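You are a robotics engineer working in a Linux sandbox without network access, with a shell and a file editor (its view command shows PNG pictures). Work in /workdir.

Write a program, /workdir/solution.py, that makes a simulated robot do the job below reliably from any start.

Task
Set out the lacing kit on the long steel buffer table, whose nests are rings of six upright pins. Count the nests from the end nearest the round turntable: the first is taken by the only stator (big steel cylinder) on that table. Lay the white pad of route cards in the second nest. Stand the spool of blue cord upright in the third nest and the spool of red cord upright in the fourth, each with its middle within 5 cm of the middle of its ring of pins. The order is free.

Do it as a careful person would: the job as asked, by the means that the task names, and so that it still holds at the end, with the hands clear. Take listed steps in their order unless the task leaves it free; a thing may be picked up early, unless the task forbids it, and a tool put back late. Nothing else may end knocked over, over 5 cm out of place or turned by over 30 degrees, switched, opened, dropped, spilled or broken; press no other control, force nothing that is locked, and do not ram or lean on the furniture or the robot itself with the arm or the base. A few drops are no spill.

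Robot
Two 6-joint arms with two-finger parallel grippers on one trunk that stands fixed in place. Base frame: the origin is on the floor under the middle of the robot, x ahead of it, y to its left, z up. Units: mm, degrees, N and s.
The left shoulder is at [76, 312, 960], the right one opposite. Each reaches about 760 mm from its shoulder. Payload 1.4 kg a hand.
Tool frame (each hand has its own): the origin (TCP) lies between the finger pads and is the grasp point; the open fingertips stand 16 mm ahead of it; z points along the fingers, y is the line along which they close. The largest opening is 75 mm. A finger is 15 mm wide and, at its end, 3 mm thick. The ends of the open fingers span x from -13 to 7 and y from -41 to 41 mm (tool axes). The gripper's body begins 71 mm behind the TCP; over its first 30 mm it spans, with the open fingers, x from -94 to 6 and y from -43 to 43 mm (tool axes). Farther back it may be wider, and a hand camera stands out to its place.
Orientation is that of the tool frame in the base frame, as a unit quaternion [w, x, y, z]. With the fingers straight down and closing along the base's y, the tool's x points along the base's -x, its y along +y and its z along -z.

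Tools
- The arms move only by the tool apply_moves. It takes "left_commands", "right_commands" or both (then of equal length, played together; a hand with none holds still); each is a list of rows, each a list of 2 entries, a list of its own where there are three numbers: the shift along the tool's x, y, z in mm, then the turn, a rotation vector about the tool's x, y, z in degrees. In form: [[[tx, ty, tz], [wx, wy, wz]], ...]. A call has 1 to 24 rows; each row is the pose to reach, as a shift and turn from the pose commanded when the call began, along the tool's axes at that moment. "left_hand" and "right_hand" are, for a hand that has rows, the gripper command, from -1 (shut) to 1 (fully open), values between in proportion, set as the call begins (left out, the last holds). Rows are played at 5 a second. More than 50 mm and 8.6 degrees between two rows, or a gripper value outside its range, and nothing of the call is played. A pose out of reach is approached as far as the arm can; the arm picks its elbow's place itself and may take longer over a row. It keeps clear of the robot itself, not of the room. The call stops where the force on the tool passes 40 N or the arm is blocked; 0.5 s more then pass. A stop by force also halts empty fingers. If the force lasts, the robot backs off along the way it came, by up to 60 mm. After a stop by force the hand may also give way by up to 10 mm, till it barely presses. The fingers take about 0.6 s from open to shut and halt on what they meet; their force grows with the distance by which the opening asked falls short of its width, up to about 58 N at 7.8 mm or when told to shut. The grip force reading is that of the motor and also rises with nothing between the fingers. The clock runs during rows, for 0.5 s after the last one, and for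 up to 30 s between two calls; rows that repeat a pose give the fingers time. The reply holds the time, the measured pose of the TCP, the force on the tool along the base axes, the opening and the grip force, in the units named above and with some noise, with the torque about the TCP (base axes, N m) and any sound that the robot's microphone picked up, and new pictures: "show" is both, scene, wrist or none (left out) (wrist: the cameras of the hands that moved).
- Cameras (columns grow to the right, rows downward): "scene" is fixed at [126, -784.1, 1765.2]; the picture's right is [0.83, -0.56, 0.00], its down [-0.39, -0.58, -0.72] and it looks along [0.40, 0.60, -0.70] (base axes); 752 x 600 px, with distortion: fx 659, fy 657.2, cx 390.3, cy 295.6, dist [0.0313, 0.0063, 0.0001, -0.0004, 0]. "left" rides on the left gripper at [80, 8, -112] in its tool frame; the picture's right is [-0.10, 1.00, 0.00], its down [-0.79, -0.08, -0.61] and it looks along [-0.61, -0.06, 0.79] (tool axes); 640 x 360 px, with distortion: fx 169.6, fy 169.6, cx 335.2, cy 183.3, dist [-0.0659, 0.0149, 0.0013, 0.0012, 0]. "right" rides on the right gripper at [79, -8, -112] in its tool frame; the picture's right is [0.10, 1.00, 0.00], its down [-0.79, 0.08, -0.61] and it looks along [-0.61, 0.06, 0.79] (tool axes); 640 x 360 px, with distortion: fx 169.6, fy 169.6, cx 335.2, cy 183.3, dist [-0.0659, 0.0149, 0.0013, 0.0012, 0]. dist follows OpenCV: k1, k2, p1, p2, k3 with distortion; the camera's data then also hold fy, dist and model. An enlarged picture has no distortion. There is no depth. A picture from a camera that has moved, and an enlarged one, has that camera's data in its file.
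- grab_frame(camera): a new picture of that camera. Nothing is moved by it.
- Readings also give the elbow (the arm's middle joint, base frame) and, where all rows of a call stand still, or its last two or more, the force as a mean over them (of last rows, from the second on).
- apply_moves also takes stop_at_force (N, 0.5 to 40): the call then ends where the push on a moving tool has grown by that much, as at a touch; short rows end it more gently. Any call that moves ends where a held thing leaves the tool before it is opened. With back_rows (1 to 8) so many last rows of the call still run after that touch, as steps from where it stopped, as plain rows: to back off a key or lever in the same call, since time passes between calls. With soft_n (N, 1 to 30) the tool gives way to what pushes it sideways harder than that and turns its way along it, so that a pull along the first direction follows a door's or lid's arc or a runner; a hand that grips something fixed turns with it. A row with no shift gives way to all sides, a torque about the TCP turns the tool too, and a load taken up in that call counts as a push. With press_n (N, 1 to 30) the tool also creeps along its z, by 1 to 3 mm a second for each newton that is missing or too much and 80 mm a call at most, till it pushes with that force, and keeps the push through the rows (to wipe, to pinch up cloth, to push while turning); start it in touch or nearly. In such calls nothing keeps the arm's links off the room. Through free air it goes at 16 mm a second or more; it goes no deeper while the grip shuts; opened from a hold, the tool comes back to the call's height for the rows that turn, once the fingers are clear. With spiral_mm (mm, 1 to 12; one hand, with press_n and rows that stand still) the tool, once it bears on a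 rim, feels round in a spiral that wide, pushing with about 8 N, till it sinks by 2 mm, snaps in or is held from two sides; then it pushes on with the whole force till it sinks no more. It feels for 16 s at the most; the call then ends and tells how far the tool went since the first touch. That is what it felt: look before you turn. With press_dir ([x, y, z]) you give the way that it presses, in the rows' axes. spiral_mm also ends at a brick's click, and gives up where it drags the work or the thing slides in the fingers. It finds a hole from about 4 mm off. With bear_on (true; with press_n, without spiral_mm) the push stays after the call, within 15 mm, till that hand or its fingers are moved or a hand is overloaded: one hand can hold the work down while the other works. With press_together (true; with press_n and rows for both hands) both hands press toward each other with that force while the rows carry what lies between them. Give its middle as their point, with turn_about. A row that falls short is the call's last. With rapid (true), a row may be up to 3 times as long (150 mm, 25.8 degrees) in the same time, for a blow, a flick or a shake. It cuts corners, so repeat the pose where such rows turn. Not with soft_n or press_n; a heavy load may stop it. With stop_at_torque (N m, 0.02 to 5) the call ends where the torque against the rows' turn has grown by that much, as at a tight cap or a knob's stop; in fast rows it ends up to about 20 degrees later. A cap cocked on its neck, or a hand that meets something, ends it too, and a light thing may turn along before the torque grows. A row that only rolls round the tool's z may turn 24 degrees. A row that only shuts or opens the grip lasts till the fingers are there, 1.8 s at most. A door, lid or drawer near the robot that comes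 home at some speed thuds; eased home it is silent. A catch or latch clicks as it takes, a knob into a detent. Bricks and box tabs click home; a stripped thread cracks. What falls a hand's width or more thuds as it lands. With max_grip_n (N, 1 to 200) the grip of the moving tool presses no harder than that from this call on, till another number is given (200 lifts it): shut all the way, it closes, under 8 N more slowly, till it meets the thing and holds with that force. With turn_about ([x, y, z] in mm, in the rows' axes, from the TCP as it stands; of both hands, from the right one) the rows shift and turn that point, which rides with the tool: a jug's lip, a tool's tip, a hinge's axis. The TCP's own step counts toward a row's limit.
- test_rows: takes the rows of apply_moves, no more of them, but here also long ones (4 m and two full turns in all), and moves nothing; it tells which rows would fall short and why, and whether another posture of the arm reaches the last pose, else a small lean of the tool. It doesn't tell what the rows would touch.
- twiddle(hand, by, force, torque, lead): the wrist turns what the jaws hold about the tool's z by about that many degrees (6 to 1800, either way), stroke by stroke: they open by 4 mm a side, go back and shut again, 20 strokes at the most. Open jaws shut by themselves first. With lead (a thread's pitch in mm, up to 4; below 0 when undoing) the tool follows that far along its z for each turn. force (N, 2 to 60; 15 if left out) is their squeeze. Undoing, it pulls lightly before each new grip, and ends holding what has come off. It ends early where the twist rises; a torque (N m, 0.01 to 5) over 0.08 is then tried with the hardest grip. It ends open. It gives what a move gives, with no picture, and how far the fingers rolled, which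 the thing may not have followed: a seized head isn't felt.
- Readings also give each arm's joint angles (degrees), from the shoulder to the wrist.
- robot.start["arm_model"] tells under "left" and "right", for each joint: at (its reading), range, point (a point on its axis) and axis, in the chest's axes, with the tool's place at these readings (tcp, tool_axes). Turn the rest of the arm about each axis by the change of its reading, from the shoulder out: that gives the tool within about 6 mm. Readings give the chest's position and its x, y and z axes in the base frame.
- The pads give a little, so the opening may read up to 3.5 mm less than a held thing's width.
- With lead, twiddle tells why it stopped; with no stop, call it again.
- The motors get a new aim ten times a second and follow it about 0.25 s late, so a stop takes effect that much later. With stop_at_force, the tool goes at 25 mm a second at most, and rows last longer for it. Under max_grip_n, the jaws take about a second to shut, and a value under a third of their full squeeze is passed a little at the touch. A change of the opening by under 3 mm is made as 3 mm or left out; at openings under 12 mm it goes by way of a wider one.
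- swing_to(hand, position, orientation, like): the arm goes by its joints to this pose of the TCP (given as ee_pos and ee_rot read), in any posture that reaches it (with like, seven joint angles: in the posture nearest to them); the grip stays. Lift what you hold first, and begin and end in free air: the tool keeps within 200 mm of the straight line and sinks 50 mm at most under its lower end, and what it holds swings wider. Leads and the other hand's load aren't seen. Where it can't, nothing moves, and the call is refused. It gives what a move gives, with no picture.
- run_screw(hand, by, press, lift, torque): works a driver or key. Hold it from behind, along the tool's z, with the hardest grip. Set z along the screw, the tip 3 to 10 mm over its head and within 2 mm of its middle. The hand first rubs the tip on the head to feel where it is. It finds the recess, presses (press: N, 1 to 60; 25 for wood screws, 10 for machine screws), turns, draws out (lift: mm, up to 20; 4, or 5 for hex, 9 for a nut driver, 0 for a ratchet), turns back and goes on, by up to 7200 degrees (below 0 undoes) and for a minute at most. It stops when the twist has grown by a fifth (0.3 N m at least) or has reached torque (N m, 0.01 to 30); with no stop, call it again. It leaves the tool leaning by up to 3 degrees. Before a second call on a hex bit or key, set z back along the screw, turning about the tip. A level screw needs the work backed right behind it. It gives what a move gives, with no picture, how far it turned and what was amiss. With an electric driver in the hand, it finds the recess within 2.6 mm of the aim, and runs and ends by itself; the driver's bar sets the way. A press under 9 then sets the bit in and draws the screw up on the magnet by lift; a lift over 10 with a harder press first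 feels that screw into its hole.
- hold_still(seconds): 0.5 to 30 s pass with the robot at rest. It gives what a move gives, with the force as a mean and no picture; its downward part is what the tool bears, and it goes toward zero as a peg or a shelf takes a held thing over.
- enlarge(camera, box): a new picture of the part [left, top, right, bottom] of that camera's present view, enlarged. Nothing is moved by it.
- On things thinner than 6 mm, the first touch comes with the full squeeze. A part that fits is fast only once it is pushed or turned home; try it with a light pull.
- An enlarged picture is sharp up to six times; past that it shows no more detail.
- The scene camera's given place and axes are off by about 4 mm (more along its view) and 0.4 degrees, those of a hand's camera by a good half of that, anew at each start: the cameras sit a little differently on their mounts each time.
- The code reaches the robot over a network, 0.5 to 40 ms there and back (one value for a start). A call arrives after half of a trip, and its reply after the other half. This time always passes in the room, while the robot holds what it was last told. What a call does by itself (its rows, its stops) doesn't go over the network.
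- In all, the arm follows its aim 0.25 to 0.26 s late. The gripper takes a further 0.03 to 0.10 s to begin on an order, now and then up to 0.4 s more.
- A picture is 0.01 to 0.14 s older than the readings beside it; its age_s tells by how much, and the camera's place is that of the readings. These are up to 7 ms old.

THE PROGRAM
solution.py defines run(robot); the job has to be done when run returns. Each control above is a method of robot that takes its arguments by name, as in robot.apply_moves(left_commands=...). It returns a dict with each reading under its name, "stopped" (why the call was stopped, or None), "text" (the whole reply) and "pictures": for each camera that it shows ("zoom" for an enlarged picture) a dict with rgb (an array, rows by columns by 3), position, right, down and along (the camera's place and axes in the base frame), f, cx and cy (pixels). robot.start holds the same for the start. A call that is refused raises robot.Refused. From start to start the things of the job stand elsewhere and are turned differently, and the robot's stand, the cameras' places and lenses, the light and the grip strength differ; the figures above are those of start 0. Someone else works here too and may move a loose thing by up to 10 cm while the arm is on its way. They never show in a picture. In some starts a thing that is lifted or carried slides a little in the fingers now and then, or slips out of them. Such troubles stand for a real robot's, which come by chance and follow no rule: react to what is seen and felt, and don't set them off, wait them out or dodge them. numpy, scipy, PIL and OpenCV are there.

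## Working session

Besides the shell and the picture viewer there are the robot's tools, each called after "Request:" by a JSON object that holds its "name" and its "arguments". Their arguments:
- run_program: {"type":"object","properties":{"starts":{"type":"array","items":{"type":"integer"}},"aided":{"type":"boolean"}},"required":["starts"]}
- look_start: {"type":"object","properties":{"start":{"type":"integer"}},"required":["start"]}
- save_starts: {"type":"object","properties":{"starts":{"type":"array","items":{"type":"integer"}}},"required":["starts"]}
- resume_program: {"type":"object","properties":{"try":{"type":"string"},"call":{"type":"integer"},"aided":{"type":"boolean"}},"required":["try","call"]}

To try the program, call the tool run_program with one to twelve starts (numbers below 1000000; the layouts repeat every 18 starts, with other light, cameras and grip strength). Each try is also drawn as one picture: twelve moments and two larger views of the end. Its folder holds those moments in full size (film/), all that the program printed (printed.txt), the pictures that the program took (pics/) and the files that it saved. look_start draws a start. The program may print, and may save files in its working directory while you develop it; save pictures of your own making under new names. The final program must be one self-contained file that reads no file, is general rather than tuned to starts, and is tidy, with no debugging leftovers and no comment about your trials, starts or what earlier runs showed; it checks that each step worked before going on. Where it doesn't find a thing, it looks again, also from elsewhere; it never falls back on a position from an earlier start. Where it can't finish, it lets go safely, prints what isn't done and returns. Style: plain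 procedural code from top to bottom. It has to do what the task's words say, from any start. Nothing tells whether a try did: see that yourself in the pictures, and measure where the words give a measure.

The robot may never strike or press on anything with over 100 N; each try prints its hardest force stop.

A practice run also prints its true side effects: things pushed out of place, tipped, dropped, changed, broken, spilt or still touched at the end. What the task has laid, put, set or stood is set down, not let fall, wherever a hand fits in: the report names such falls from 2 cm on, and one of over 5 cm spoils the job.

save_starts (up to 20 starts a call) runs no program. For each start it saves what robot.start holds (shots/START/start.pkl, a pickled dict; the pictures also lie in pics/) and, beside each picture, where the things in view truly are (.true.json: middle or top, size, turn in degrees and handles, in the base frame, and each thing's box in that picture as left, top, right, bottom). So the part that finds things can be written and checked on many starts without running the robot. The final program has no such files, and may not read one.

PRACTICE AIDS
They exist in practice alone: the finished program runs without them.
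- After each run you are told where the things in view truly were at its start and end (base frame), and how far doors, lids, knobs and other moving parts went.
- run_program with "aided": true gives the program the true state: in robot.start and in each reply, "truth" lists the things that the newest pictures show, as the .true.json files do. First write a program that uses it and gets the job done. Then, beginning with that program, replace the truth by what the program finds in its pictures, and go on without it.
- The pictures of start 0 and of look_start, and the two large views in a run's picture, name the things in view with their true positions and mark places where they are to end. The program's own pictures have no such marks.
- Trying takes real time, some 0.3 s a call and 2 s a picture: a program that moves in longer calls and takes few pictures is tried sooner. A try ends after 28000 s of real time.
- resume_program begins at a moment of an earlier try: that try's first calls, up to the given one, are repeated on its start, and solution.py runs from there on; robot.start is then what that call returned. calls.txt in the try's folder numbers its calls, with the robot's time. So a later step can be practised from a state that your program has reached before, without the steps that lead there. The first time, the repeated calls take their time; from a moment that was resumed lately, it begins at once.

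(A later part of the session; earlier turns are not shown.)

```bash
cd /workdir && ls && wc -l src/*.py && cat build.sh && cat src/a_base.py
```

```text
build.sh
d1.py
devlib.py
drop.py
hv.pkl
mkres.py
mont.py
o1.txt
o2.txt
off.py
pics
runs
shots
solution.py
src
src_bak1
src_bak2
src_bak3
start0
t1.py
t10.py
t11.py
t12.py
t13.py
t14.py
t15.py
t16.py
t17.py
t18.py
t19.py
t2.py
t20.py
t21.py
t22.py
t23.py
t24.py
t25.py
t26.py
t3.py
t4.py
t5.py
t6.py
t7.py
t8.py
t9.py
tables.pkl
   555 src/a_base.py
   339 src/b_arm.py
   481 src/c_task.py
    59 src/core0.py
    70 src/dbg.py
    31 src/e1.py
    62 src/e2.py
    61 src/e3.py
    18 src/e4.py
    20 src/e5.py
    18 src/e6.py
   163 src/k1.py
  1375 src/main.py
   286 src/v1.py
    37 src/v2.py
  3575 total
#!/bin/sh
cd /workdir; cat src/a_base.py src/b_arm.py src/c_task.py > src/main.py
if [ "$1" = final ]; then cp src/main.py solution.py; else cat src/main.py src/dbg.py > solution.py; fi
"""Sets out the lacing kit on the buffer table: red spool to nest 4, blue spool to nest 3, pad to nest 2.

The table is found by its rings of pins. The same pins tell, in each picture of a hand camera, where that
hand truly is. Poses are 4 x 4 matrices; lengths are in mm and angles in degrees.
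"""
from functools import partial
from types import SimpleNamespace

import cv2
import numpy as np
from scipy.spatial.transform import Rotation

UP = np.array([0.0, 0.0, 1.0])

# The table's frame has its origin on the top, in the middle of nest 1; the other nests follow along -y.
TABLE_Z, TABLE_HALF, NEST_PITCH = 1000.0, 134.0, 305.0
RING = np.array([[116.7, 21.1], [79.3, -87.6], [-30.5, -114.1], [-93.2, -72.7], [-118.4, 4.3], [-59.3, 102.7],
                 [50.1, 107.9]])
PIN_HEIGHT = 60.0
PIN_SIDES = [(10.2, 4), (10.2, 9), (10.2, 14), (5.7, 28), (5.7, 35), (5.7, 42), (5.5, 49), (4.4, 56)]
PIN_ARCS = [(10.2, 0, [-40, 0, 40]), (10.2, 17, [-40, 0, 40]), (10.2, 18, [-125, 125]), (3.6, 60, [0, 150, 210])]
STATOR_RADIUS, STATOR_BODY, STATOR_TOP, WINDING_RADIUS = 107.5, 167.0, 205.0, 89.0

# A spool's frame has its origin in the middle of its foot, the pad's in its very middle with x along its length.
SPOOL_RADIUS, SPOOL_HEIGHT, CORD_RADIUS, FLANGE = 35.0, 78.0, 30.0, 4.0
SPOOL_MIDDLE = UP * SPOOL_HEIGHT / 2
PAD_HALF = np.array([74.0, 52.5, 4.75])
NEST_OF = {"red": 4, "blue": 3, "pad": 2}
NAMES = {"red": "red spool", "blue": "blue spool", "pad": "pad"}

SIDE = {"left": 1, "right": -1}
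WRIST = np.array([-44.4, 0.0, -166.2])
UPPER_ARM, FOREARM, FOREARM_SET, WRIST_LINK = 264.0, 252.3, 13.76, 74.0
JOINT_LOW = np.array([-140, -88, 0, -88, -88, -118])
JOINT_HIGH = np.array([140, 118, 175, 88, 88, 118])
FULL_OPENING, FULL_GRIP = 75.0, 200.0


# ---------------------------------------------------------------- Geometry

def dot(a, b):
    return (a * b).sum(-1, keepdims=True)


def size(vectors):
    return np.linalg.norm(vectors, axis=-1)


def unit(vectors):
    return vectors / (size(vectors)[..., None] + 1e-9)


def grid(*ranges):
    return np.stack(np.meshgrid(*ranges, indexing="ij"), -1).reshape(-1, len(ranges)).astype(float)


def pose(rotation=np.eye(3), position=(0, 0, 0)):
    T = np.zeros(np.broadcast_shapes(np.shape(rotation)[:-2], np.shape(position)[:-1]) + (4, 4))
    T[..., :3, :3], T[..., :3, 3], T[..., 3, 3] = rotation, position, 1
    return T


def turn(degrees):
    degrees = np.array(degrees, float)
    return Rotation.from_rotvec(degrees.reshape(-1, 3), degrees=True).as_matrix().reshape(degrees.shape + (3,))


def facing(azimuth, pitch, roll=0):
    """A tool that points along the azimuth, pitched down from level; with no roll its camera is underneath."""
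    angles = np.stack(np.broadcast_arrays(azimuth, np.add(pitch, 90), roll), -1)
    return Rotation.from_euler("ZYZ", angles.reshape(-1, 3), degrees=True).as_matrix().reshape(angles.shape + (3,))


def azimuth_of(vectors):
    return np.degrees(np.arctan2(vectors[..., 1], vectors[..., 0]))


def tilt_of(T):
    return np.degrees(np.arccos(np.clip(T[..., 2, 2], -1, 1)))


def carry(T, points):
    """Points given in the frame T, in the frame that T is given in. Many frames give one set of points each."""
    points = np.asarray(points, float) @ np.swapaxes(T[..., :3, :3], -1, -2)
    return points + (T[..., None, :3, 3] if points.ndim == T.ndim else T[..., :3, 3])


def local(T, points):
    return carry(np.linalg.inv(T), points)


def difference(A, B):
    """The shift and the turn, along the base's axes, that lead from the poses A to the poses B."""
    R = B[..., :3, :3] @ np.swapaxes(A[..., :3, :3], -1, -2)
    spin = Rotation.from_matrix(R.reshape(-1, 3, 3)).as_rotvec(degrees=True).reshape(R.shape[:-1])
    return np.concatenate([B[..., :3, 3] - A[..., :3, 3], spin], -1)


def moved(T, step):
    return pose(turn(step[..., 3:]) @ T[..., :3, :3], T[..., :3, 3] + step[..., :3])


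def shifted(T, shift):
    return pose(T[..., :3, :3], T[..., :3, 3] + shift)


def nudged(T, step, pivot):
    """T turned by step[3:] about the pivot, then shifted by step[:3]."""
    R = turn(step[3:])
    return pose(R, pivot - R @ pivot + step[:3]) @ T


def swing(a, b):
    """The least turn that takes the direction a to the direction b."""
    return np.degrees(np.arccos(np.clip(dot(a, b), -1, 1))) * unit(np.cross(a, b))


def between(A, B, count):
    shares = np.arange(1, count + 1)[:, None] / count
    return moved(A[..., None, :, :], difference(A, B)[..., None, :] * shares)


def circle(radius, z, count):
    a = np.arange(count) * 2 * np.pi / count
    return np.column_stack([radius * np.cos(a), radius * np.sin(a), np.full(count, z)])


def nest(number):
    return np.array([0, NEST_PITCH * (1 - number), 0])


def pins(nests):
    return np.array([nest(number) + [x, y, 0] for number in nests for x, y in RING])


# ---------------------------------------------------------------- Pictures and outlines

def camera_pose(picture):
    return pose(np.column_stack([picture["right"], picture["down"], picture["along"]]), picture["position"])


def as_view(picture, camera):
    return SimpleNamespace(rgb=np.asarray(picture["rgb"], np.float32), pose=camera, eye=camera[:3, 3],
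                           focal=np.array([picture["f"], picture.get("fy", picture["f"])]),
                           centre=np.array([picture["cx"], picture["cy"]]), dist=picture.get("dist", np.zeros(5)))


def project(view, points):
    ray = (points - view.eye) @ view.pose[:3, :3]
    depth = np.maximum(ray[..., 2], 1e-3)
    x, y = np.clip(ray[..., 0] / depth, -9, 9), np.clip(ray[..., 1] / depth, -9, 9)
    k1, k2, p1, p2, k3 = view.dist
    r = x * x + y * y
    gain = 1 + r * (k1 + r * (k2 + r * k3))
    pixels = np.stack([x * gain + 2 * p1 * x * y + p2 * (r + 2 * x * x),
                       y * gain + 2 * p2 * x * y + p1 * (r + 2 * y * y)], -1) * view.focal + view.centre
    pixels[(ray[..., 2] < 10) | (r > 5)] = -1000
    return pixels


def in_frame(view, pixels, margin=2):
    return np.all((pixels > margin) & (pixels < np.array(view.rgb.shape[1::-1]) - 1 - margin), -1)


def sample(image, pixels):
    flat = np.asarray(pixels, np.float32).reshape(-1, 2)
    padded = np.vstack([flat, np.zeros((-len(flat) % 1024, 2), np.float32)]).reshape(-1, 1024, 2)
    values = cv2.remap(image, padded, None, cv2.INTER_LINEAR).reshape(-1, *image.shape[2:])
    return values[:len(flat)].reshape(pixels.shape[:-1] + image.shape[2:])


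def blur(image, sigma):
    return cv2.GaussianBlur(image, (0, 0), sigma)


def lightness(view):
    return np.log(blur(view.rgb.mean(2), 1.5) + 10)


def gradient(image):
    sharp = blur(image, 0.8) - blur(image, 3.2)
    return np.dstack([cv2.Sobel(sharp, cv2.CV_32F, 1, 0), cv2.Sobel(sharp, cv2.CV_32F, 0, 1)]) / 8


def grey_gradient(view):
    return gradient(np.log(view.rgb.mean(2) + 40)) / 0.02


def edge_field(grad):
    """Per pixel: how clear an edge is there (0 to 1), as a vector at twice the angle of its normal."""
    gx, gy = grad[..., 0], grad[..., 1]
    return np.dstack([gx * gx - gy * gy, 2 * gx * gy]) / (gx * gx + gy * gy + 1)[..., None]


def normals(view, points, tangents):
    pixels = project(view, points)
    along = unit(project(view, points + tangents) - pixels)
    return pixels, np.stack([along[..., 1], -along[..., 0]], -1)


def edge_match(field, pixels, normal):
    value = sample(field, pixels)
    nx, ny = normal[..., 0], normal[..., 1]
    return value[..., 0] * (nx * nx - ny * ny) + value[..., 1] * 2 * nx * ny


def joined(parts):
    return np.vstack([points for points, _ in parts]), np.vstack([tangents for _, tangents in parts])


def round_outline(centre, eye, sides, arcs):
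    """Points and tangents on the outline of an upright round thing as seen from eye.
    sides: (radius, height); arcs: (radius, height, angles from the side that faces the eye)."""
    to_eye = (eye - centre)[:2]
    front = np.arctan2(to_eye[1], to_eye[0])
    points, tangents = [], []
    for radius, z in sides:
        for sign in (-1, 1):
            a = front + sign * np.arccos(radius / max(size(to_eye), radius))
            points.append([radius * np.cos(a), radius * np.sin(a), z])
            tangents.append([0, 0, sign])
    for radius, z, angles in arcs:
        for a in front + np.radians(angles):
            points.append([radius * np.cos(a), radius * np.sin(a), z])
            tangents.append([-np.sin(a), np.cos(a), 0])
    return centre + np.array(points), np.array(tangents, float)


def search_outline(view, field, outline, T, pivot, sigma, blurs, count=3000, keep=40):
    """Poses near T, best first, at which the outline covers the most edges; a coarse-to-fine random search.
    sigma is how far each of the six freedoms (shift, and turn about the pivot) is expected to be off."""
    points, tangents = outline(local(T, view.eye))
    points = carry(T, points)
    pixels, normal = normals(view, points, tangents @ T[:3, :3].T)
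    shown = in_frame(view, pixels, -2 * blurs[0])
    if shown.sum() < 12:
        return [T]
    rng = np.random.default_rng(0)
    points, pixels, normal, sigma = points[shown], pixels[shown], normal[shown], np.array(sigma, float)
    slope = np.hstack([dot(project(view, carry(nudged(np.eye(4), 0.01 * step, pivot), points)) - pixels, normal)
                       for step in np.diag(sigma)]).clip(-1, 1) / 0.01
    steps, spread = np.zeros((1, 6)), np.eye(6)
    for width in blurs:
        steps = steps[np.arange(count) % len(steps)]
        steps[keep:] += rng.standard_normal((count - keep, 6)) @ spread.T
        some = rng.permutation(len(points))[:250]
        tried = carry(pose(turn(steps[:, 3:] * sigma[3:]), pivot + steps[:, :3] * sigma[:3]), (points[some] - pivot)[None])
        score = edge_match(blur(field, width), project(view, tried), normal[some]).mean(1) - 0.002 * size(steps) ** 2
        metric = slope.T @ slope / len(slope) / width ** 2 + np.eye(6)
        kept = []
        for i in np.argsort(-score)[:10 * keep]:
            apart = steps[kept] - steps[i]
            if len(kept) < keep and np.all(dot(apart @ metric, apart) > 0.7):
                kept.append(i)
        steps, spread = steps[kept], 0.5 * np.linalg.cholesky(np.linalg.inv(metric))
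    return [nudged(T, step * sigma, pivot) for step in steps]


def outline_misses(view, points, target, normal, T):
    return dot(project(view, carry(T, points)) - target, normal)[:, 0]


def fit_outline(view, grad, outline, T, pivot, sigma, reaches, signed=False):
    """The pose near T at which the outline lies on the picture's edges, which are sought within each of the
    reaches (pixels) in turn; and for each point of the outline how well an edge bears it out (0 to 1)."""
    step, sigma, start = np.zeros(6), np.array(sigma, float), T
    for reach in reaches:
        points, tangents = outline(local(T, view.eye))
        pixels, normal = normals(view, carry(T, points), tangents @ T[:3, :3].T)
        offsets = np.linspace(-1.5, 1.5, 49) * (reach + 1)
        values = sample(grad, pixels[:, None] + offsets[:, None] * normal[:, None])
        across = dot(values, normal[:, None])[..., 0]
        across = np.maximum(across, 0) if signed else np.abs(across)
        peak = (across >= np.roll(across, 1, 1)) & (across > np.roll(across, -1, 1))
        clear = peak * (across ** 2 / (size(values) ** 2 + 1)) ** 2
        best = (clear * across ** 0.3 * np.exp(-0.5 * (offsets / reach) ** 2))[:, 1:-1].argmax(1) + 1
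        weight = clear[np.arange(len(best)), best] * in_frame(view, pixels)
        misses = partial(outline_misses, view, points, pixels + offsets[best, None] * normal, normal)
        for _ in range(3):
            miss = misses(nudged(start, step, pivot))
            slope = np.column_stack([misses(nudged(start, step + 0.01 * e, pivot)) - miss for e in np.eye(6)]) / 0.01
            w = weight * (np.abs(slope).max(1) < 500) / (1 + (2 * miss / reach) ** 2) / (2 * reach) ** 2
            step = step - np.linalg.solve(slope.T @ (slope * w[:, None]) + np.diag(sigma ** -2),
                                          slope.T @ (w * miss) + step / sigma ** 2)
        T = nudged(start, step, pivot)
    return T, weight * np.exp(-0.5 * (misses(T) / reaches[-1]) ** 2)


def hidden_by(view, T, balls):
    """The pixels that are covered by these balls, given in the frame T."""
    mask = np.zeros(view.rgb.shape[:2], np.uint8)
    directions = unit(np.random.default_rng(0).standard_normal((60, 3)))
    for ball in balls:
        pixels = project(view, carry(T, ball[:3] + ball[3] * directions))
        if pixels.min() > -1000:
            cv2.fillConvexPoly(mask, cv2.convexHull(pixels.astype(np.int32)), 1)
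    return cv2.morphologyEx(mask, cv2.MORPH_CLOSE, np.ones((15, 15))) > 0


# ---------------------------------------------------------------- Finding the table

def pins_outline(feet, eye):
    return joined([round_outline(foot, eye, PIN_SIDES, PIN_ARCS) for foot in feet])


def in_sight(feet, eye):
    """Which of these pins are near the eye and not hidden by the stator."""
    line = (feet - eye)[..., :2]
    nearest = eye[..., :2] + line * np.clip(-dot(line, eye[..., :2]) / dot(line, line), 0, 1)
    return (size(nearest) > STATOR_RADIUS + 3) & (size(feet - eye) < 480)


def table_outline(eye):
    """The pins in sight, the stator, and the table's front edge."""
    feet = pins(range(1, 6))
    feet = feet[in_sight(feet, eye)]
    stator = round_outline(np.zeros(3), eye, [(STATOR_RADIUS, z) for z in range(65, 165, 8)],
                           [(STATOR_RADIUS, STATOR_BODY, range(-60, 61, 6))])
    edge = grid([-TABLE_HALF], eye[1] + np.arange(-300, 301, 12), [0])
    return joined([round_outline(foot, eye, PIN_SIDES, PIN_ARCS) for foot in feet]
                  + [stator, (edge, np.tile([0, 1, 0], (len(edge), 1)))])


def pin_likeness(view, field, feet):
    """How much the picture looks as if a lone pin stood at each of these places."""
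    side = unit(np.cross(UP, view.eye - feet))
    busy, soft = blur(size(field), 1.5), blur(field, 1.0)
    _, normal = normals(view, feet + 30 * UP, UP)
    total = 0
    for radius, z in PIN_SIDES[::2] + PIN_SIDES[-1:]:
        for sign in (-1, 1):
            total += edge_match(soft, project(view, feet + sign * radius * side + z * UP), normal)
            total -= sample(busy, project(view, feet + sign * (radius + 14) * side + z * UP))
    return np.maximum(total / 10, 0).astype(np.float32)


def stator_likeness(view, field, T):
    """How much the picture looks as if a stator stood at T: a steel cylinder under a pale ring of winding."""
    eye = local(T, view.eye)
    points, tangents = round_outline(np.zeros(3), eye, [(STATOR_RADIUS, z) for z in range(40, 165, 15)],
                                     [(STATOR_RADIUS, STATOR_BODY, range(-85, 90, 5))])
    edges = edge_match(blur(field, 1.2), *normals(view, carry(T, points), tangents @ T[:3, :3].T)).mean()
    light, ring = lightness(view), circle(WINDING_RADIUS, STATOR_TOP - 13, 60)
    across = 19 * unit(np.cross(np.cross(UP, ring), ring - eye))
    middle, *flanks = (project(view, carry(T, ring + k * across)) for k in (0, -1, 1))
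    contrast = sum(np.tanh((sample(light, middle) - sample(light, flank)) / 0.3) * in_frame(view, flank)
                   for flank in flanks)
    return edges + (contrast * in_frame(view, middle)).mean() / 2


def find_table(view):
    """The table's frame in a view of the scene, or None. The row of pin rings is found first, then the
    ring that holds the stator."""
    grad = grey_gradient(view)
    field = edge_field(grad)
    step, xs, ys = 3.0, np.arange(100, 1050, 3.0), np.arange(-1300, 1100, 3.0)
    likeness = pin_likeness(view, field, grid(xs, ys, [TABLE_Z])).reshape(len(xs), len(ys))
    likeness = blur(cv2.dilate(likeness, np.ones((2, 2))), 0.8).T.copy()
    origins = grid(np.arange(330, 800, step), np.arange(0, NEST_PITCH, step), [TABLE_Z])
    guesses = []
    for yaw in np.arange(-20, 20.1, 0.5):
        spots = origins[:, None] + pins(range(5)) @ turn(yaw * UP).T
        score = sample(likeness, (spots[..., :2] - [xs[0], ys[0]]) / step).sum(1)
        guesses.append((score.max(), pose(turn(yaw * UP), origins[score.argmax()])))
    T = max(guesses, key=lambda guess: guess[0])[1]

    feet, sigma = pins(range(-2, 7)), [8, 8, 8, 0.4, 0.4, 0.6]
    seen = sample(likeness, (carry(T, feet)[:, :2] - [xs[0], ys[0]]) / step).reshape(-1, len(RING))
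    clearest = pins(np.argsort(-np.median(seen, 1))[:3] - 2)
    outline, pivot = partial(pins_outline, clearest), carry(T, clearest).mean(0)
    T = search_outline(view, field, outline, T, pivot, sigma, [2, 1.5, 1, 0.7, 0.7], 1500, 20)[0]
    T, _ = fit_outline(view, grad, outline, T, pivot, sigma, [1.5, 1, 0.7])

    _, support = fit_outline(view, grad, partial(pins_outline, feet), T, pivot, np.full(6, 1e-3), [0.7])
    shown = in_frame(view, project(view, carry(T, feet + 30 * UP)), 12)
    per_pin = support.reshape(len(feet), -1).mean(1)
    evidence = ((per_pin - 0.6 * np.percentile(per_pin[shown], 85)) * shown).reshape(-1, len(RING)).sum(1)
    firsts = [T @ pose(position=nest(number)) for number in range(-2, 4)]
    T = firsts[np.argmax([stator_likeness(view, field, first) + 0.3 * evidence[i + 1:].sum()
                          for i, first in enumerate(firsts)])]
    T, support = fit_outline(view, grad, partial(pins_outline, pins(range(2, 6))), T, carry(T, nest(3)), sigma,
                             [1.5, 1, 0.7])
    return T if support.sum() > 100 else None


def fit_table(view, grad, table, pivot, sigma):
    """Where the table appears to be in a hand camera's view, near where it should be, or None."""
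    found = search_outline(view, edge_field(grad), table_outline, table, pivot, sigma, [8, 6, 4, 3, 2, 1.5, 1, 1])
    fits = [fit_outline(view, grad, table_outline, T, pivot, sigma, [2, 1.5, 1]) for T in found[:3]]
    T, support = max(fits, key=lambda fit: fit[1].sum())
    return T if support.sum() > 65 else None


# ---------------------------------------------------------------- Finding the spools and the pad

def cord_colour(view, colour):
    """Per pixel: how clearly it has the colour of this cord (0 to 1)."""
    rgb = blur(view.rgb, 0.7)
    rgb = rgb / np.median((rgb[::4, ::4] + 1) / (rgb[::4, ::4, 1:2] + 1), (0, 1))
    own, rest = (rgb[..., 0], rgb[..., 2]) if colour == "red" else (rgb[..., 2], rgb[..., 0])
    return np.clip(((own - np.maximum(rgb[..., 1], rest)) / (own + 15) - 0.17) / 0.15, 0, 1)


def other_end(spools):
    return spools @ pose(turn([180, 0, 0]), SPOOL_HEIGHT * UP)


def cord_cover(view, cord, T):
    """Roughly, how well the patch of cord colour in the picture is that of a spool at each of the poses T."""
    T = np.where(local(T, view.eye)[:, 2:, None] < SPOOL_MIDDLE[2], other_end(T), T)
    eye = local(T, view.eye)
    top = np.clip(72 - 8 * (eye[:, 2:] - SPOOL_HEIGHT) / size(eye[:, None, :2]), 15, 72)
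    inside = grid([CORD_RADIUS], [-55, -20, 20, 55], [0.1, 0.5, 0.9])
    around = np.vstack([grid([36], [-90, 90], [15, 35, 55]), grid([28], [-40, 0, 40], [SPOOL_HEIGHT]),
                        grid([34], [-40, 0, 40], [2])])
    cover = 0
    for weight, spots, z in ((1, inside, 6 + inside[:, 2] * (top - 6)), (-1.5, around, around[:, 2])):
        a = np.radians(azimuth_of(eye)[:, None] + spots[:, 1])
        points = np.stack(np.broadcast_arrays(spots[:, 0] * np.cos(a), spots[:, 0] * np.sin(a), z), -1)
        cover += weight * sample(cord, project(view, carry(T, points))).mean(1)
    return cover


def cord_overlap(view, cord, T):
    """How far the cord of a spool at the pose T and the patch of cord colour about it coincide (up to 1)."""
    def paint(mask, points, value):
        return cv2.fillConvexPoly(mask, cv2.convexHull(project(view, carry(T, points)).round().astype(np.int32)), value)

    ends, height = (FLANGE, SPOOL_HEIGHT - FLANGE), local(T, view.eye)[2]
    mask = paint(np.zeros(cord.shape, np.uint8), np.vstack([circle(CORD_RADIUS, z, 24) for z in ends]), 1)
    reach = np.sqrt(mask.sum())
    about = cv2.distanceTransform(1 - mask, cv2.DIST_L2, 3) < reach
    if not ends[0] < height < ends[1]:
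        paint(mask, circle(SPOOL_RADIUS, np.clip(height, *ends), 24), 0)
    return ((cord * mask).sum() + 0.002 * reach ** 2) / (np.maximum(cord ** 2 * about, mask).sum() + 0.004 * reach ** 2 + 20)


def spool_outline(eye):
    """The outline of a spool, seen from above its middle, less what its top flange hides."""
    above, away = eye[2] - SPOOL_HEIGHT, max(size(eye[:2]), SPOOL_RADIUS)
    around = np.arange(-174, 180, 12)
    near = np.cos(np.radians(around)) > SPOOL_RADIUS / away
    sides = [(CORD_RADIUS - 0.3, z) for z in np.linspace(12, 68, 16)] + [(SPOOL_RADIUS, 2)]
    points, tangents = round_outline(np.zeros(3), eye, sides, [(SPOOL_RADIUS, 0, around[near])])
    at_flange = points + (eye - points) * (SPOOL_HEIGHT - FLANGE - points[:, 2:]) / (eye[2] - points[:, 2:])
    shown = (above < 0) | (size(at_flange[:, :2]) > SPOOL_RADIUS + 2)
    arcs = [(SPOOL_RADIUS, SPOOL_HEIGHT - FLANGE, around[near]),
            (SPOOL_RADIUS, SPOOL_HEIGHT, np.r_[around[~near], around[~near] + 6] if above > 0 else around[near])]
    flange = round_outline(np.zeros(3), eye, [(SPOOL_RADIUS, z) for z in (75, 76, 77)] * int(near.sum() > 8), arcs)
    return joined([(points[shown], tangents[shown]), flange])


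def fit_spool(view, grad, cord, T, pivot, sigma):
    """The spool's pose near T that suits the picture best, and how well it does by outline and colour (up to 2)."""
    flip = other_end if local(T, view.eye)[2] < SPOOL_MIDDLE[2] else np.array
    found = search_outline(view, edge_field(grad), spool_outline, flip(T), pivot, sigma, [3, 2, 1.5, 1, 0.7], 600, 12)
    fits = [fit_outline(view, grad, spool_outline, guess, pivot, sigma, [1.5, 1]) for guess in (*found[:3], flip(T))]
    return max(((flip(T), support.mean() + cord_overlap(view, cord, T)) for T, support in fits), key=lambda fit: fit[1])


def resting_spools(places, azimuth, tilt):
    """Poses of a spool that rests on the table with its middle over these places, tilted toward the azimuth."""
    height = SPOOL_RADIUS * np.sin(np.radians(tilt)) + SPOOL_MIDDLE[2] * np.cos(np.radians(tilt))
    return pose(facing(azimuth, tilt - 90), places * [1, 1, 0] + (TABLE_Z + height) * UP) @ pose(position=-SPOOL_MIDDLE)


def find_spool(view, table, colour):
    """The pose of the spool of this colour where it is seen on the table, upright, lying or leaning, or None."""
    cord, grad = cord_colour(view, colour), grey_gradient(view)
    places = table @ pose(position=grid(np.arange(-135, 136, 3), np.arange(-1300, 0, 3), [0]))
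    cover = cord_cover(view, cord, places)
    if cover.max() < 0.05:
        return None
    foot = np.median(places[cover > cover.max() - 0.03, :3, 3], 0)
    best, score = fit_spool(view, grad, cord, pose(position=foot), foot, [5, 5, 1, 0.01, 0.01, 0.01])
    if score > 1.25:
        return best

    places, flat, free = foot + grid(range(-80, 81, 5), range(-80, 81, 5), [0]), [1, 0.01, 0.01, 10], [3, 8, 8, 10]
    for tilt, azimuths, sigma, doubt in ((90, range(0, 180, 15), flat, 0.05), (65, range(0, 360, 20), free, 0.13),
                                         (20, range(0, 360, 60), free, 0.15)):
        spools = np.array([resting_spools(places, azimuth, tilt) for azimuth in azimuths])
        cover = np.array([cord_cover(view, cord, T) for T in spools])
        for i in np.argsort(-cover.max(1))[:3]:
            T = spools[i, cover[i].argmax()]
            T, fit = fit_spool(view, grad, cord, T, carry(T, SPOOL_MIDDLE), [5, 5, *sigma])
            if fit - doubt > score and tilt_of(T) > 10:
                best, score = T, fit - doubt
    return best if score > 0.8 else None


def pad_rim(count):
    """Points round the pad's edge, and the outward direction at each."""
    points, outward = [], []
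    for out in np.array([[1, 0, 0], [0, 1, 0], [-1, 0, 0], [0, -1, 0]]):
        points += [(out + share * np.cross(UP, out)) * PAD_HALF for share in np.linspace(-0.88, 0.88, count)]
        outward += [out] * count
    return np.array(points), np.array(outward, float)


def pad_silhouette(eye, count):
    rim, outward = pad_rim(count)
    eye = eye[..., None, :]
    return rim - np.sign(dot(eye - rim, outward) * eye[..., 2:]) * PAD_HALF * UP, np.cross(UP, outward)


def pad_outline(eye):
    """The pad's silhouette, and the other edges of the sides that face the eye."""
    points, tangents = pad_silhouette(eye, 20)
    near = points[:, 2] * eye[2] < 0
    return joined([(points, tangents), (points[near] * [1, 1, -1], tangents[near])])


def pad_likeness(view, field, T):
    """How much the picture looks as if the pad lay at each of the poses T: pale, plain and with sharp edges."""
    points, tangents = pad_silhouette(local(T, view.eye), 5)
    rim, outward = pad_rim(5)
    light = lightness(view)
    pixels, normal = normals(view, carry(T, points), tangents @ np.swapaxes(T[:, :3, :3], 1, 2))
    inside = sample(light, project(view, carry(T, (0.7 * rim + PAD_HALF * UP)[None])))
    outside = sample(light, project(view, carry(T, points + 10 * outward)))
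    likeness = edge_match(blur(field, 2), pixels, normal) + 0.3 * np.tanh((inside - outside) / 0.2)
    return (likeness * in_frame(view, pixels)).mean(1) - 0.5 * inside.std(1)


def fit_pad(view, grad, T, sigma):
    T = search_outline(view, edge_field(grad), pad_outline, T, T[:3, 3], sigma, [3, 2, 1.5, 1, 0.7], 1000, 15)[0]
    T, support = fit_outline(view, grad, pad_outline, T, T[:3, 3], sigma, [1.5, 1])
    return T, support.mean()


def find_pad(view, table, xs, ys, z, last):
    """The pad's pose where it is seen lying flat at this height with its middle among these places, or None.
    Less evidence will do where it was last seen."""
    grad = grey_gradient(view)
    field = edge_field(grad)
    places = grid(xs, ys, [z + PAD_HALF[2]])
    tries = []
    for yaw in range(0, 180, 6):
        T = table @ pose(turn(yaw * UP), places)
        likeness = pad_likeness(view, field, T)
        tries.append((likeness.max(), T[likeness.argmax()]))
    guesses = [T for _, T in sorted(tries, key=lambda entry: -entry[0])[:3]]
    if last is not None and tilt_of(last) < 3 and abs(last[2, 3] - guesses[0][2, 3]) < 3:
        guesses.append(last)
    T, support = max((fit_pad(view, grad, T, [8, 8, 0.4, 0.3, 0.3, 5]) for T in guesses), key=lambda fit: fit[1])
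    as_before = len(guesses) > 3 and size(T[:3, 3] - last[:3, 3]) < 14 and abs(T[:3, 0] @ last[:3, 1]) < 0.1
    clear = support > 0.42 and pad_likeness(view, field, T[None])[0] > 0.6
    return T if clear or (as_before and support > 0.38) else None


def finger_outline(eye):
    """The inner edges of the fully open fingers, in the tool frame."""
    edges = np.array([[0.75 * z - 17, sign * FULL_OPENING / 2, z] for sign in (-1, 1) for z in range(12, -28, -2)])
    return edges, np.tile([0.6, 0, 0.8], (len(edges), 1))
```

```bash
cd /workdir && cat src/b_arm.py
```

```text
# ---------------------------------------------------------------- The arms' reach and room

def arm_base(hand):
    return np.array([60.0, 300.0 * SIDE[hand], 960.0])


def arm_posture(hand, T):
    """For tool poses T: the six joint angles, and the places of the shoulder, the elbow and the two wrist joints."""
    wrist = T[..., :3, 3] + T[..., :3, :3] @ WRIST
    out = unit((wrist - arm_base(hand)) * [1, 1, 0])
    side = np.cross(UP, out)
    aside = np.arcsin(np.clip(dot(T[..., :3, 2], side), -1, 1))
    link = unit(T[..., :3, 2] - np.sin(aside) * side)
    shoulder, knuckle = arm_base(hand) + 20 * out, wrist - WRIST_LINK * link
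    span = knuckle - shoulder
    bend = np.arccos(np.clip((dot(span, span) - UPPER_ARM ** 2 - FOREARM ** 2) / (2 * UPPER_ARM * FOREARM), -1, 1))
    lean = np.arctan2(dot(span, out), dot(span, UP))
    lean -= np.arctan2(FOREARM * np.sin(bend), UPPER_ARM + FOREARM * np.cos(bend))
    elbow = shoulder + UPPER_ARM * (np.sin(lean) * out + np.cos(lean) * UP)
    bend += np.radians(FOREARM_SET)
    nod = (np.arctan2(dot(link, out), dot(link, UP)) - lean - bend + np.pi) % (2 * np.pi) - np.pi
    axis = np.cross(side, link)
    roll = np.arctan2(-dot(T[..., :3, 1], axis), dot(T[..., :3, 0], axis))
    angles = np.concatenate([np.arctan2(out[..., 1:2], out[..., :1]), lean, bend, nod, aside, roll], -1)
    return np.degrees(angles), (shoulder, elbow, knuckle, wrist)


def gripper_balls(hand, opening):
    """The gripper with its camera, as rows of x, y, z and radius in the tool frame; the camera comes first."""
    balls = [[83, 8 * SIDE[hand], -116, 22], [45, 4 * SIDE[hand], -130, 14], [10, 0, -130, 14]]
    balls += [[-44, 0, z, 34] for z in (-110, -140)]
    balls += [[x, y, -86, 19] for x in (-78, -44, -10) for y in (-27, 0, 27)]
    for z, width, count in ((13, 13, 2), (2, 21, 2), (-12, 31, 2), (-28, 43, 3), (-46, 60, 3), (-62, 95, 4)):
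        radius = 2 + 0.16 * (16 - z)
        for x in np.linspace(5 - radius, 5 - width + radius, count):
            balls += [[x, sign * (opening / 2 + radius), z, radius + 1] for sign in (-1, 1)]
    return np.array(balls, float)


def thing_balls(name, T):
    """A spool or the pad at the pose T, as rows of x, y, z and radius."""
    if name == "pad":
        centres, radius = np.vstack([0.93 * pad_rim(6)[0], grid([-35, 0, 35], [-20, 20], [0])]), 9
    else:
        centres, radius = np.vstack([circle(24, z, 8) for z in (10, 39, 68)]), 13
    return np.column_stack([carry(T, centres), np.full(len(centres), radius)])


def column(place, radius, height):
    """An upright cylinder that stands at this place: x, y, radius, bottom and top."""
    return [place[0], place[1], radius, place[2], place[2] + height]


def fixtures(table):
    """What stands on the table and isn't to be moved, and the robot's stand, as upright cylinders."""
    parts = [(nest(1), STATOR_RADIUS, STATOR_BODY), (nest(1), 103, STATOR_TOP), ([-88, 20, 0], 40, 310)]
    parts += [(foot, 7, PIN_HEIGHT) for foot in pins(range(1, 6))]
    parts += [(foot, 10.5, 18) for foot in pins(range(2, 5))]
    parts += [(nest(number) + [113, 128, 0], 24, 85) for number in range(1, 6)]
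    parts += [(nest(5), 140, SPOOL_HEIGHT)]
    stand = [column([-60, y, 0], 190, 915) for y in (-300, 0, 300)] + [column([60, y, 0], 50, 1000) for y in (-300, 300)]
    return [column(carry(table, place), radius, height) for place, radius, height in parts] + stand


def obstacles(cell, but=None):
    """The fixtures and the loose things, but for one, as upright cylinders."""
    found = fixtures(cell.table)
    if cell.things["pad"] is None:
        found.append(column(carry(cell.table, STATOR_TOP * UP), STATOR_RADIUS + 60, 10))
    for name, T in cell.things.items():
        if T is None or name == but:
            continue
        if name != "pad" and tilt_of(T) < 10:
            found.append(column(T[:3, 3], SPOOL_RADIUS, SPOOL_HEIGHT))
        else:
            found += [column(ball[:3] - ball[3] * UP, ball[3] + 3, 2 * ball[3]) for ball in thing_balls(name, T)]
    return found


def arm_columns(hand, T):
    _, (shoulder, elbow, knuckle, wrist) = arm_posture(hand, T)
    gripper = carry(T, [[-44, 0, -90], [-10, 0, -30], [50, 0, -116]])
    return [column(place - 60 * UP, 60, 120) for place in (shoulder, elbow, (elbow + knuckle) / 2, knuckle, wrist, *gripper)]


def corner(a, b):
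    return np.hypot(np.maximum(a, 0), np.maximum(b, 0)) + np.minimum(np.maximum(a, b), 0)


def gaps(table, cylinders, points):
    """How far each point is from the table, from what lies behind it, and from the cylinders."""
    x, _, z = np.moveaxis(local(table, points), -1, 0)
    gap = np.minimum(corner(-TABLE_HALF - x, z), 175 - x).astype(np.float32)
    x, y, z = np.moveaxis(points, -1, 0).astype(np.float32)
    low, high = y.min() - 100, y.max() + 100
    for cx, cy, radius, bottom, top in np.array(cylinders, np.float32):
        if low - radius < cy < high + radius:
            gap = np.minimum(gap, corner(np.hypot(x - cx, y - cy) - radius, np.maximum(z - top, bottom - z)))
    return gap


def as_read(arm, T):
    """What the arm's readings are when its tool truly is at the poses T."""
    return shifted(T, -arm.offset) @ pose(arm.twist.T)


def ease(arm, balls, table, cylinders, T):
    """How much room the arm has at the tool poses T, in mm; the end of its reach or of a joint's range bounds it too."""
    angles, joints = arm_posture(arm.hand, as_read(arm, T))
    slack = np.minimum(angles - JOINT_LOW, JOINT_HIGH - angles).min(-1)
    room = np.array(np.minimum(3 * slack, 1.2 * (UPPER_ARM + FOREARM - size(joints[2] - joints[0])) - 2))
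    reached = room > 0
    if reached.any():
        shoulder, elbow, knuckle, wrist = (joint[reached][:, None] for joint in joints)
        centres = carry(T[reached], balls[None, :, :3])
        links = elbow + np.linspace(0, 1, 5)[:, None] * (knuckle - elbow)
        free = gaps(table, cylinders, np.hstack([centres, links, wrist])) - np.r_[balls[:, 3], [45] * 6]
        offsets, upper = centres - shoulder, elbow - shoulder
        own = size(offsets - upper * np.clip(dot(offsets, upper) / UPPER_ARM ** 2, 0, 1)) - balls[:, 3] - 35
        room[reached] = np.minimum(room[reached], np.minimum(free.min(1), own.min(1)))
    return room


def route_costs(start, vias, goal, room_at, count):
    """For routes by way of these poses: their length, weighted by how tight they are, and their least room."""
    ends = np.broadcast_to(np.array([start, goal]), (len(vias), 2, 4, 4))
    stops = np.concatenate([ends[:, :1], vias, ends[:, 1:]], 1)
    steps = difference(stops[:, :-1], stops[:, 1:])
    lengths = np.hypot(size(steps[..., :3]), 3 * size(steps[..., 3:]))
    room = room_at(between(stops[:, :-1], stops[:, 1:], count))
    tightness = (np.maximum(35 - room, 0) / 8) ** 2 + 3 * np.maximum(8 - room, 0)
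    return (lengths * (1 + tightness.mean(-1))).sum(1) + 20 * tightness.max((1, 2)), room.min((1, 2))


def plan_route(start, goal, room_at):
    """Poses that lead from start to goal by a short way with room to spare, or None."""
    rng = np.random.default_rng(0)
    at_ends = min(room_at(start), room_at(goal))
    best = between(start, goal, 3)[None, :2]
    for spread in (1, 1, 0.6, 0.6, 0.4, 0.3, 0.2, 0.1, 0):
        least = route_costs(start, best[:1], goal, room_at, 30)[1][0]
        if least > 30 or spread == 0:
            break
        steps = rng.standard_normal((120, 2, 6)) * spread * [70, 70, 70, 10, 10, 15]
        steps[:len(best)] = 0
        vias = moved(best[np.arange(120) % len(best)], steps)
        best = vias[np.argsort(route_costs(start, vias, goal, room_at, 10)[0])[:5]]
    return [*best[0], goal] if least > min(at_ends - 3, 6) else None


# ---------------------------------------------------------------- Moving and looking

STILL = [[0, 0, 0], [0, 0, 0]]


def other(hand):
    return "left" if hand == "right" else "right"


def note(cell, reply):
    for hand, arm in cell.arms.items():
        w, x, y, z = reply[hand + "_ee_rot"]
        arm.read = pose(Rotation.from_quat([x, y, z, w]).as_matrix(), reply[hand + "_ee_pos"])
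        arm.width, arm.squeeze = reply[hand + "_gripper_width"], reply[hand + "_grip_force"]
    return reply


def tool(cell, hand):
    """The tool's true pose: its reading, corrected by what its camera last saw."""
    arm = cell.arms[hand]
    return shifted(arm.read @ pose(arm.twist), arm.offset)


def holding(cell, hand):
    arm = cell.arms[hand]
    return arm.load is not None and (5 < arm.width < 12 if arm.load == "pad" else 64 < arm.width < 73)


def room_for(cell, hand):
    """A function that tells the room at poses of this hand as it is now. What it holds is to stay over the table."""
    arm = cell.arms[hand]
    balls = gripper_balls(hand, arm.width)
    cylinders = obstacles(cell, arm.load) + arm_columns(other(hand), tool(cell, other(hand)))
    if not arm.load:
        return partial(ease, arm, balls, cell.table, cylinders)

    def room_with_load(T):
        within_edge = (np.linalg.inv(cell.table) @ T @ arm.in_hand)[..., 0, 3] + TABLE_HALF
        room = ease(arm, np.vstack([balls, thing_balls(arm.load, arm.in_hand)]), cell.table, cylinders, T)
        return np.minimum(room, 0.4 * within_edge)
    return room_with_load


def room_around(cell, hand, name, opening):
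    """A function that tells the room at poses of this hand round a thing, which itself doesn't count."""
    return partial(ease, cell.arms[hand], gripper_balls(hand, opening), cell.table, obstacles(cell, name))


def follow(cell, hand, stops, pace=35, **options):
    """Leads the tool in straight lines through these poses. False if it was stopped or fell short."""
    arm = cell.arms[hand]
    stops = [as_read(arm, stop) for stop in stops]
    while stops:
        path = [arm.rest]
        while stops and len(path) <= 24:
            step = difference(path[-1], stops[0])
            count = int(max(size(step[:3]), 5 * size(step[3:])) / pace) + 1
            path += list(between(path[-1], stops[0], count))
            if len(path) <= 25:
                stops.pop(0)
        path = np.array(path[1:25])
        rows = [[T[:3, 3].tolist(), Rotation.from_matrix(T[:3, :3]).as_rotvec(degrees=True).tolist()]
                for T in np.linalg.inv(arm.rest) @ path]
        reply = note(cell, cell.robot.apply_moves(**{hand + "_commands": rows}, **options))
        miss = difference(path[-1], arm.read)
        if reply["stopped"] or size(miss[:3]) > 50 or size(miss[3:]) > 10:
            print(f"The {hand} arm stopped: {reply['stopped'] or 'it fell short'}")
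            arm.rest = arm.read
            return False
        arm.rest = moved(path[-1], 0.5 * miss)
        if arm.load and not holding(cell, hand):
            return False
    return True


def settle(cell, hand, goal, tolerance, **options):
    """Brings the tool to the goal within the tolerance along its own axes, as far as the joints' friction lets it."""
    for _ in range(5):
        if np.all(np.abs(local(goal, tool(cell, hand)[:3, 3])) < tolerance):
            break
        if not follow(cell, hand, [goal], 15, **options):
            return False
    return True


def parking_pose(cell, hand):
    """A roomy pose on the robot's side of the table."""
    rotation = facing(np.arange(20, 51, 10)[:, None] * SIDE[hand], [30, 45])
    poses = pose(rotation, arm_base(hand) + 270 * unit(rotation[..., 2] * [1, 1, 0]) + 170 * UP).reshape(-1, 4, 4)
    return poses[room_for(cell, hand)(poses).argmax()]


def travel(cell, hand, goal):
    """Takes the hand to the goal by a free way, if need be round by the robot's side. False if it doesn't get there."""
    arm, start, room_at = cell.arms[hand], tool(cell, hand), room_for(cell, hand)
    route = plan_route(start, goal, room_at)
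    if route is None and not arm.load:
        aside = parking_pose(cell, hand)
        legs = [plan_route(start, aside, room_at), plan_route(aside, goal, room_at)]
        route = legs[0] + legs[1] if all(legs) else None
    if route is None:
        print(f"The {hand} arm has no free way to {goal[:3, 3].round()}")
        return False
    arm.parked = False
    return follow(cell, hand, route, 22 if arm.load else 35)


def set_opening(cell, hand, opening, force=FULL_GRIP):
    note(cell, cell.robot.apply_moves(**{hand + "_commands": [STILL], hand + "_hand": 2 * opening / FULL_OPENING - 1},
                                      max_grip_n=force))


def park(cell, hand):
    arm = cell.arms[hand]
    arm.parked = arm.parked or travel(cell, hand, parking_pose(cell, hand))
    return arm.parked


def scene_view(cell):
    return as_view(cell.robot.grab_frame(camera="scene")["pictures"]["scene"], cell.scene_camera)


def hand_view(cell, hand):
    """A picture from the hand's camera, fitted to the table, by which the hand's true pose is brought up to
    date. None if the table can't be made out in it."""
    arm = cell.arms[hand]
    picture = note(cell, cell.robot.apply_moves(**{hand + "_commands": [STILL]}, show="wrist"))["pictures"][hand]
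    view = as_view(picture, arm.mount)
    grad = grey_gradient(view)
    if arm.width > FULL_OPENING - 1 and not arm.load:
        fingers, support = fit_outline(view, grad, finger_outline, np.eye(4), np.zeros(3),
                                       [0.01, 2, 0.01, 0.01, 0.01, 0.01], [3, 2, 1])
        if support.mean() > 0.65:
            arm.mount_errors.append(fingers[1, 3])
    mount = shifted(arm.mount, [0, -np.median(arm.mount_errors or [0]), 0])

    T = tool(cell, hand)
    view = as_view(picture, T @ mount)
    balls = gripper_balls(hand, arm.width)[3:]
    if arm.load:
        balls = np.vstack([balls, thing_balls(arm.load, arm.in_hand)])
    fit = partial(fit_table, view, grad * ~hidden_by(view, T, balls)[..., None], cell.table, carry(T, WRIST / 2))
    table = fit([6, 6, 6, 1.5, 1.5, 1.5]) if arm.calibrated else None
    if table is None:
        table = fit([12, 12, 12, 3, 3, 3])
    if table is None:
        print(f"The {hand} camera can't make out the table")
        return None
    T = cell.table @ np.linalg.inv(table) @ T
    arm.twist, arm.offset, arm.calibrated = arm.read[:3, :3].T @ T[:3, :3], T[:3, 3] - arm.read[:3, 3], True
    return as_view(picture, T @ mount)


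def in_picture(cameras, points):
    """Which of the points a hand's camera shows past the fingers, from each of these poses."""
    x, y, z = np.moveaxis(local(cameras, points[None]), -1, 0)
    return (np.abs(x) < 1.7 * z) & (y > -z) & (y < np.where(np.abs(x) > 0.8 * z, z, -0.17 * z))


def lookout(cell, hand, place):
    """Takes the hand to a roomy pose from which its camera looks down on all round this place and sees enough
    pins, and gives the view from there, or None. Each call for the same place looks from somewhere else."""
    if not park(cell, other(hand)):
        return None
    arm = cell.arms[hand]
    offset, pitch, roll, right, down, distance = grid(range(-45, 61, 15), range(5, 50, 10), [-90, -45, 0, 45, 90],
                                                      [-0.9, -0.6, -0.3, 0, 0.3, 0.6, 0.9], [-0.6, -0.45], [250, 300]).T
    rotation = facing(azimuth_of(place - arm_base(hand)) + offset * SIDE[hand], pitch, roll)
    in_tool = carry(arm.mount, distance[:, None] * unit(np.column_stack([right, down, np.ones(len(right))])))
    poses = pose(rotation, place) @ pose(position=-in_tool)
    cameras = poses @ arm.mount
    eyes, feet = cameras[:, :3, 3], pins(range(1, 6)) + 30 * UP
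    pins_shown = in_picture(cameras, carry(cell.table, feet)) & in_sight(feet, local(cell.table, eyes)[:, None])
    sight_line = eyes[:, None] + np.linspace(0.1, 0.6, 6)[:, None] * (place - eyes)[:, None]
    room = room_for(cell, hand)(poses)
    merit = (np.minimum(room, 50) + 70 * in_picture(cameras, place + circle(85, 0, 12)).mean(1)
             + 4 * np.minimum(pins_shown.sum(1), 8) + np.minimum(gaps(cell.table, fixtures(cell.table), sight_line).min(1), 30)
             + 1.5 * np.minimum(np.degrees(np.arcsin((eyes[:, 2] - place[2]) / distance)), 28)
             - 0.05 * distance - 0.05 * np.abs(offset) - 0.05 * np.abs(roll) - 5 * np.abs(right) - 1000 * (room < 25))
    for _ in range(2):
        used = sum(np.exp(-(size(eyes - eye) / 40) ** 2) for eye in arm.lookouts)
        best = (merit - 15 * used).argmax()
        arm.lookouts.append(eyes[best])
        view = hand_view(cell, hand) if room[best] > 10 and travel(cell, hand, poses[best]) else None
        if view is not None:
            return view
    return None
```

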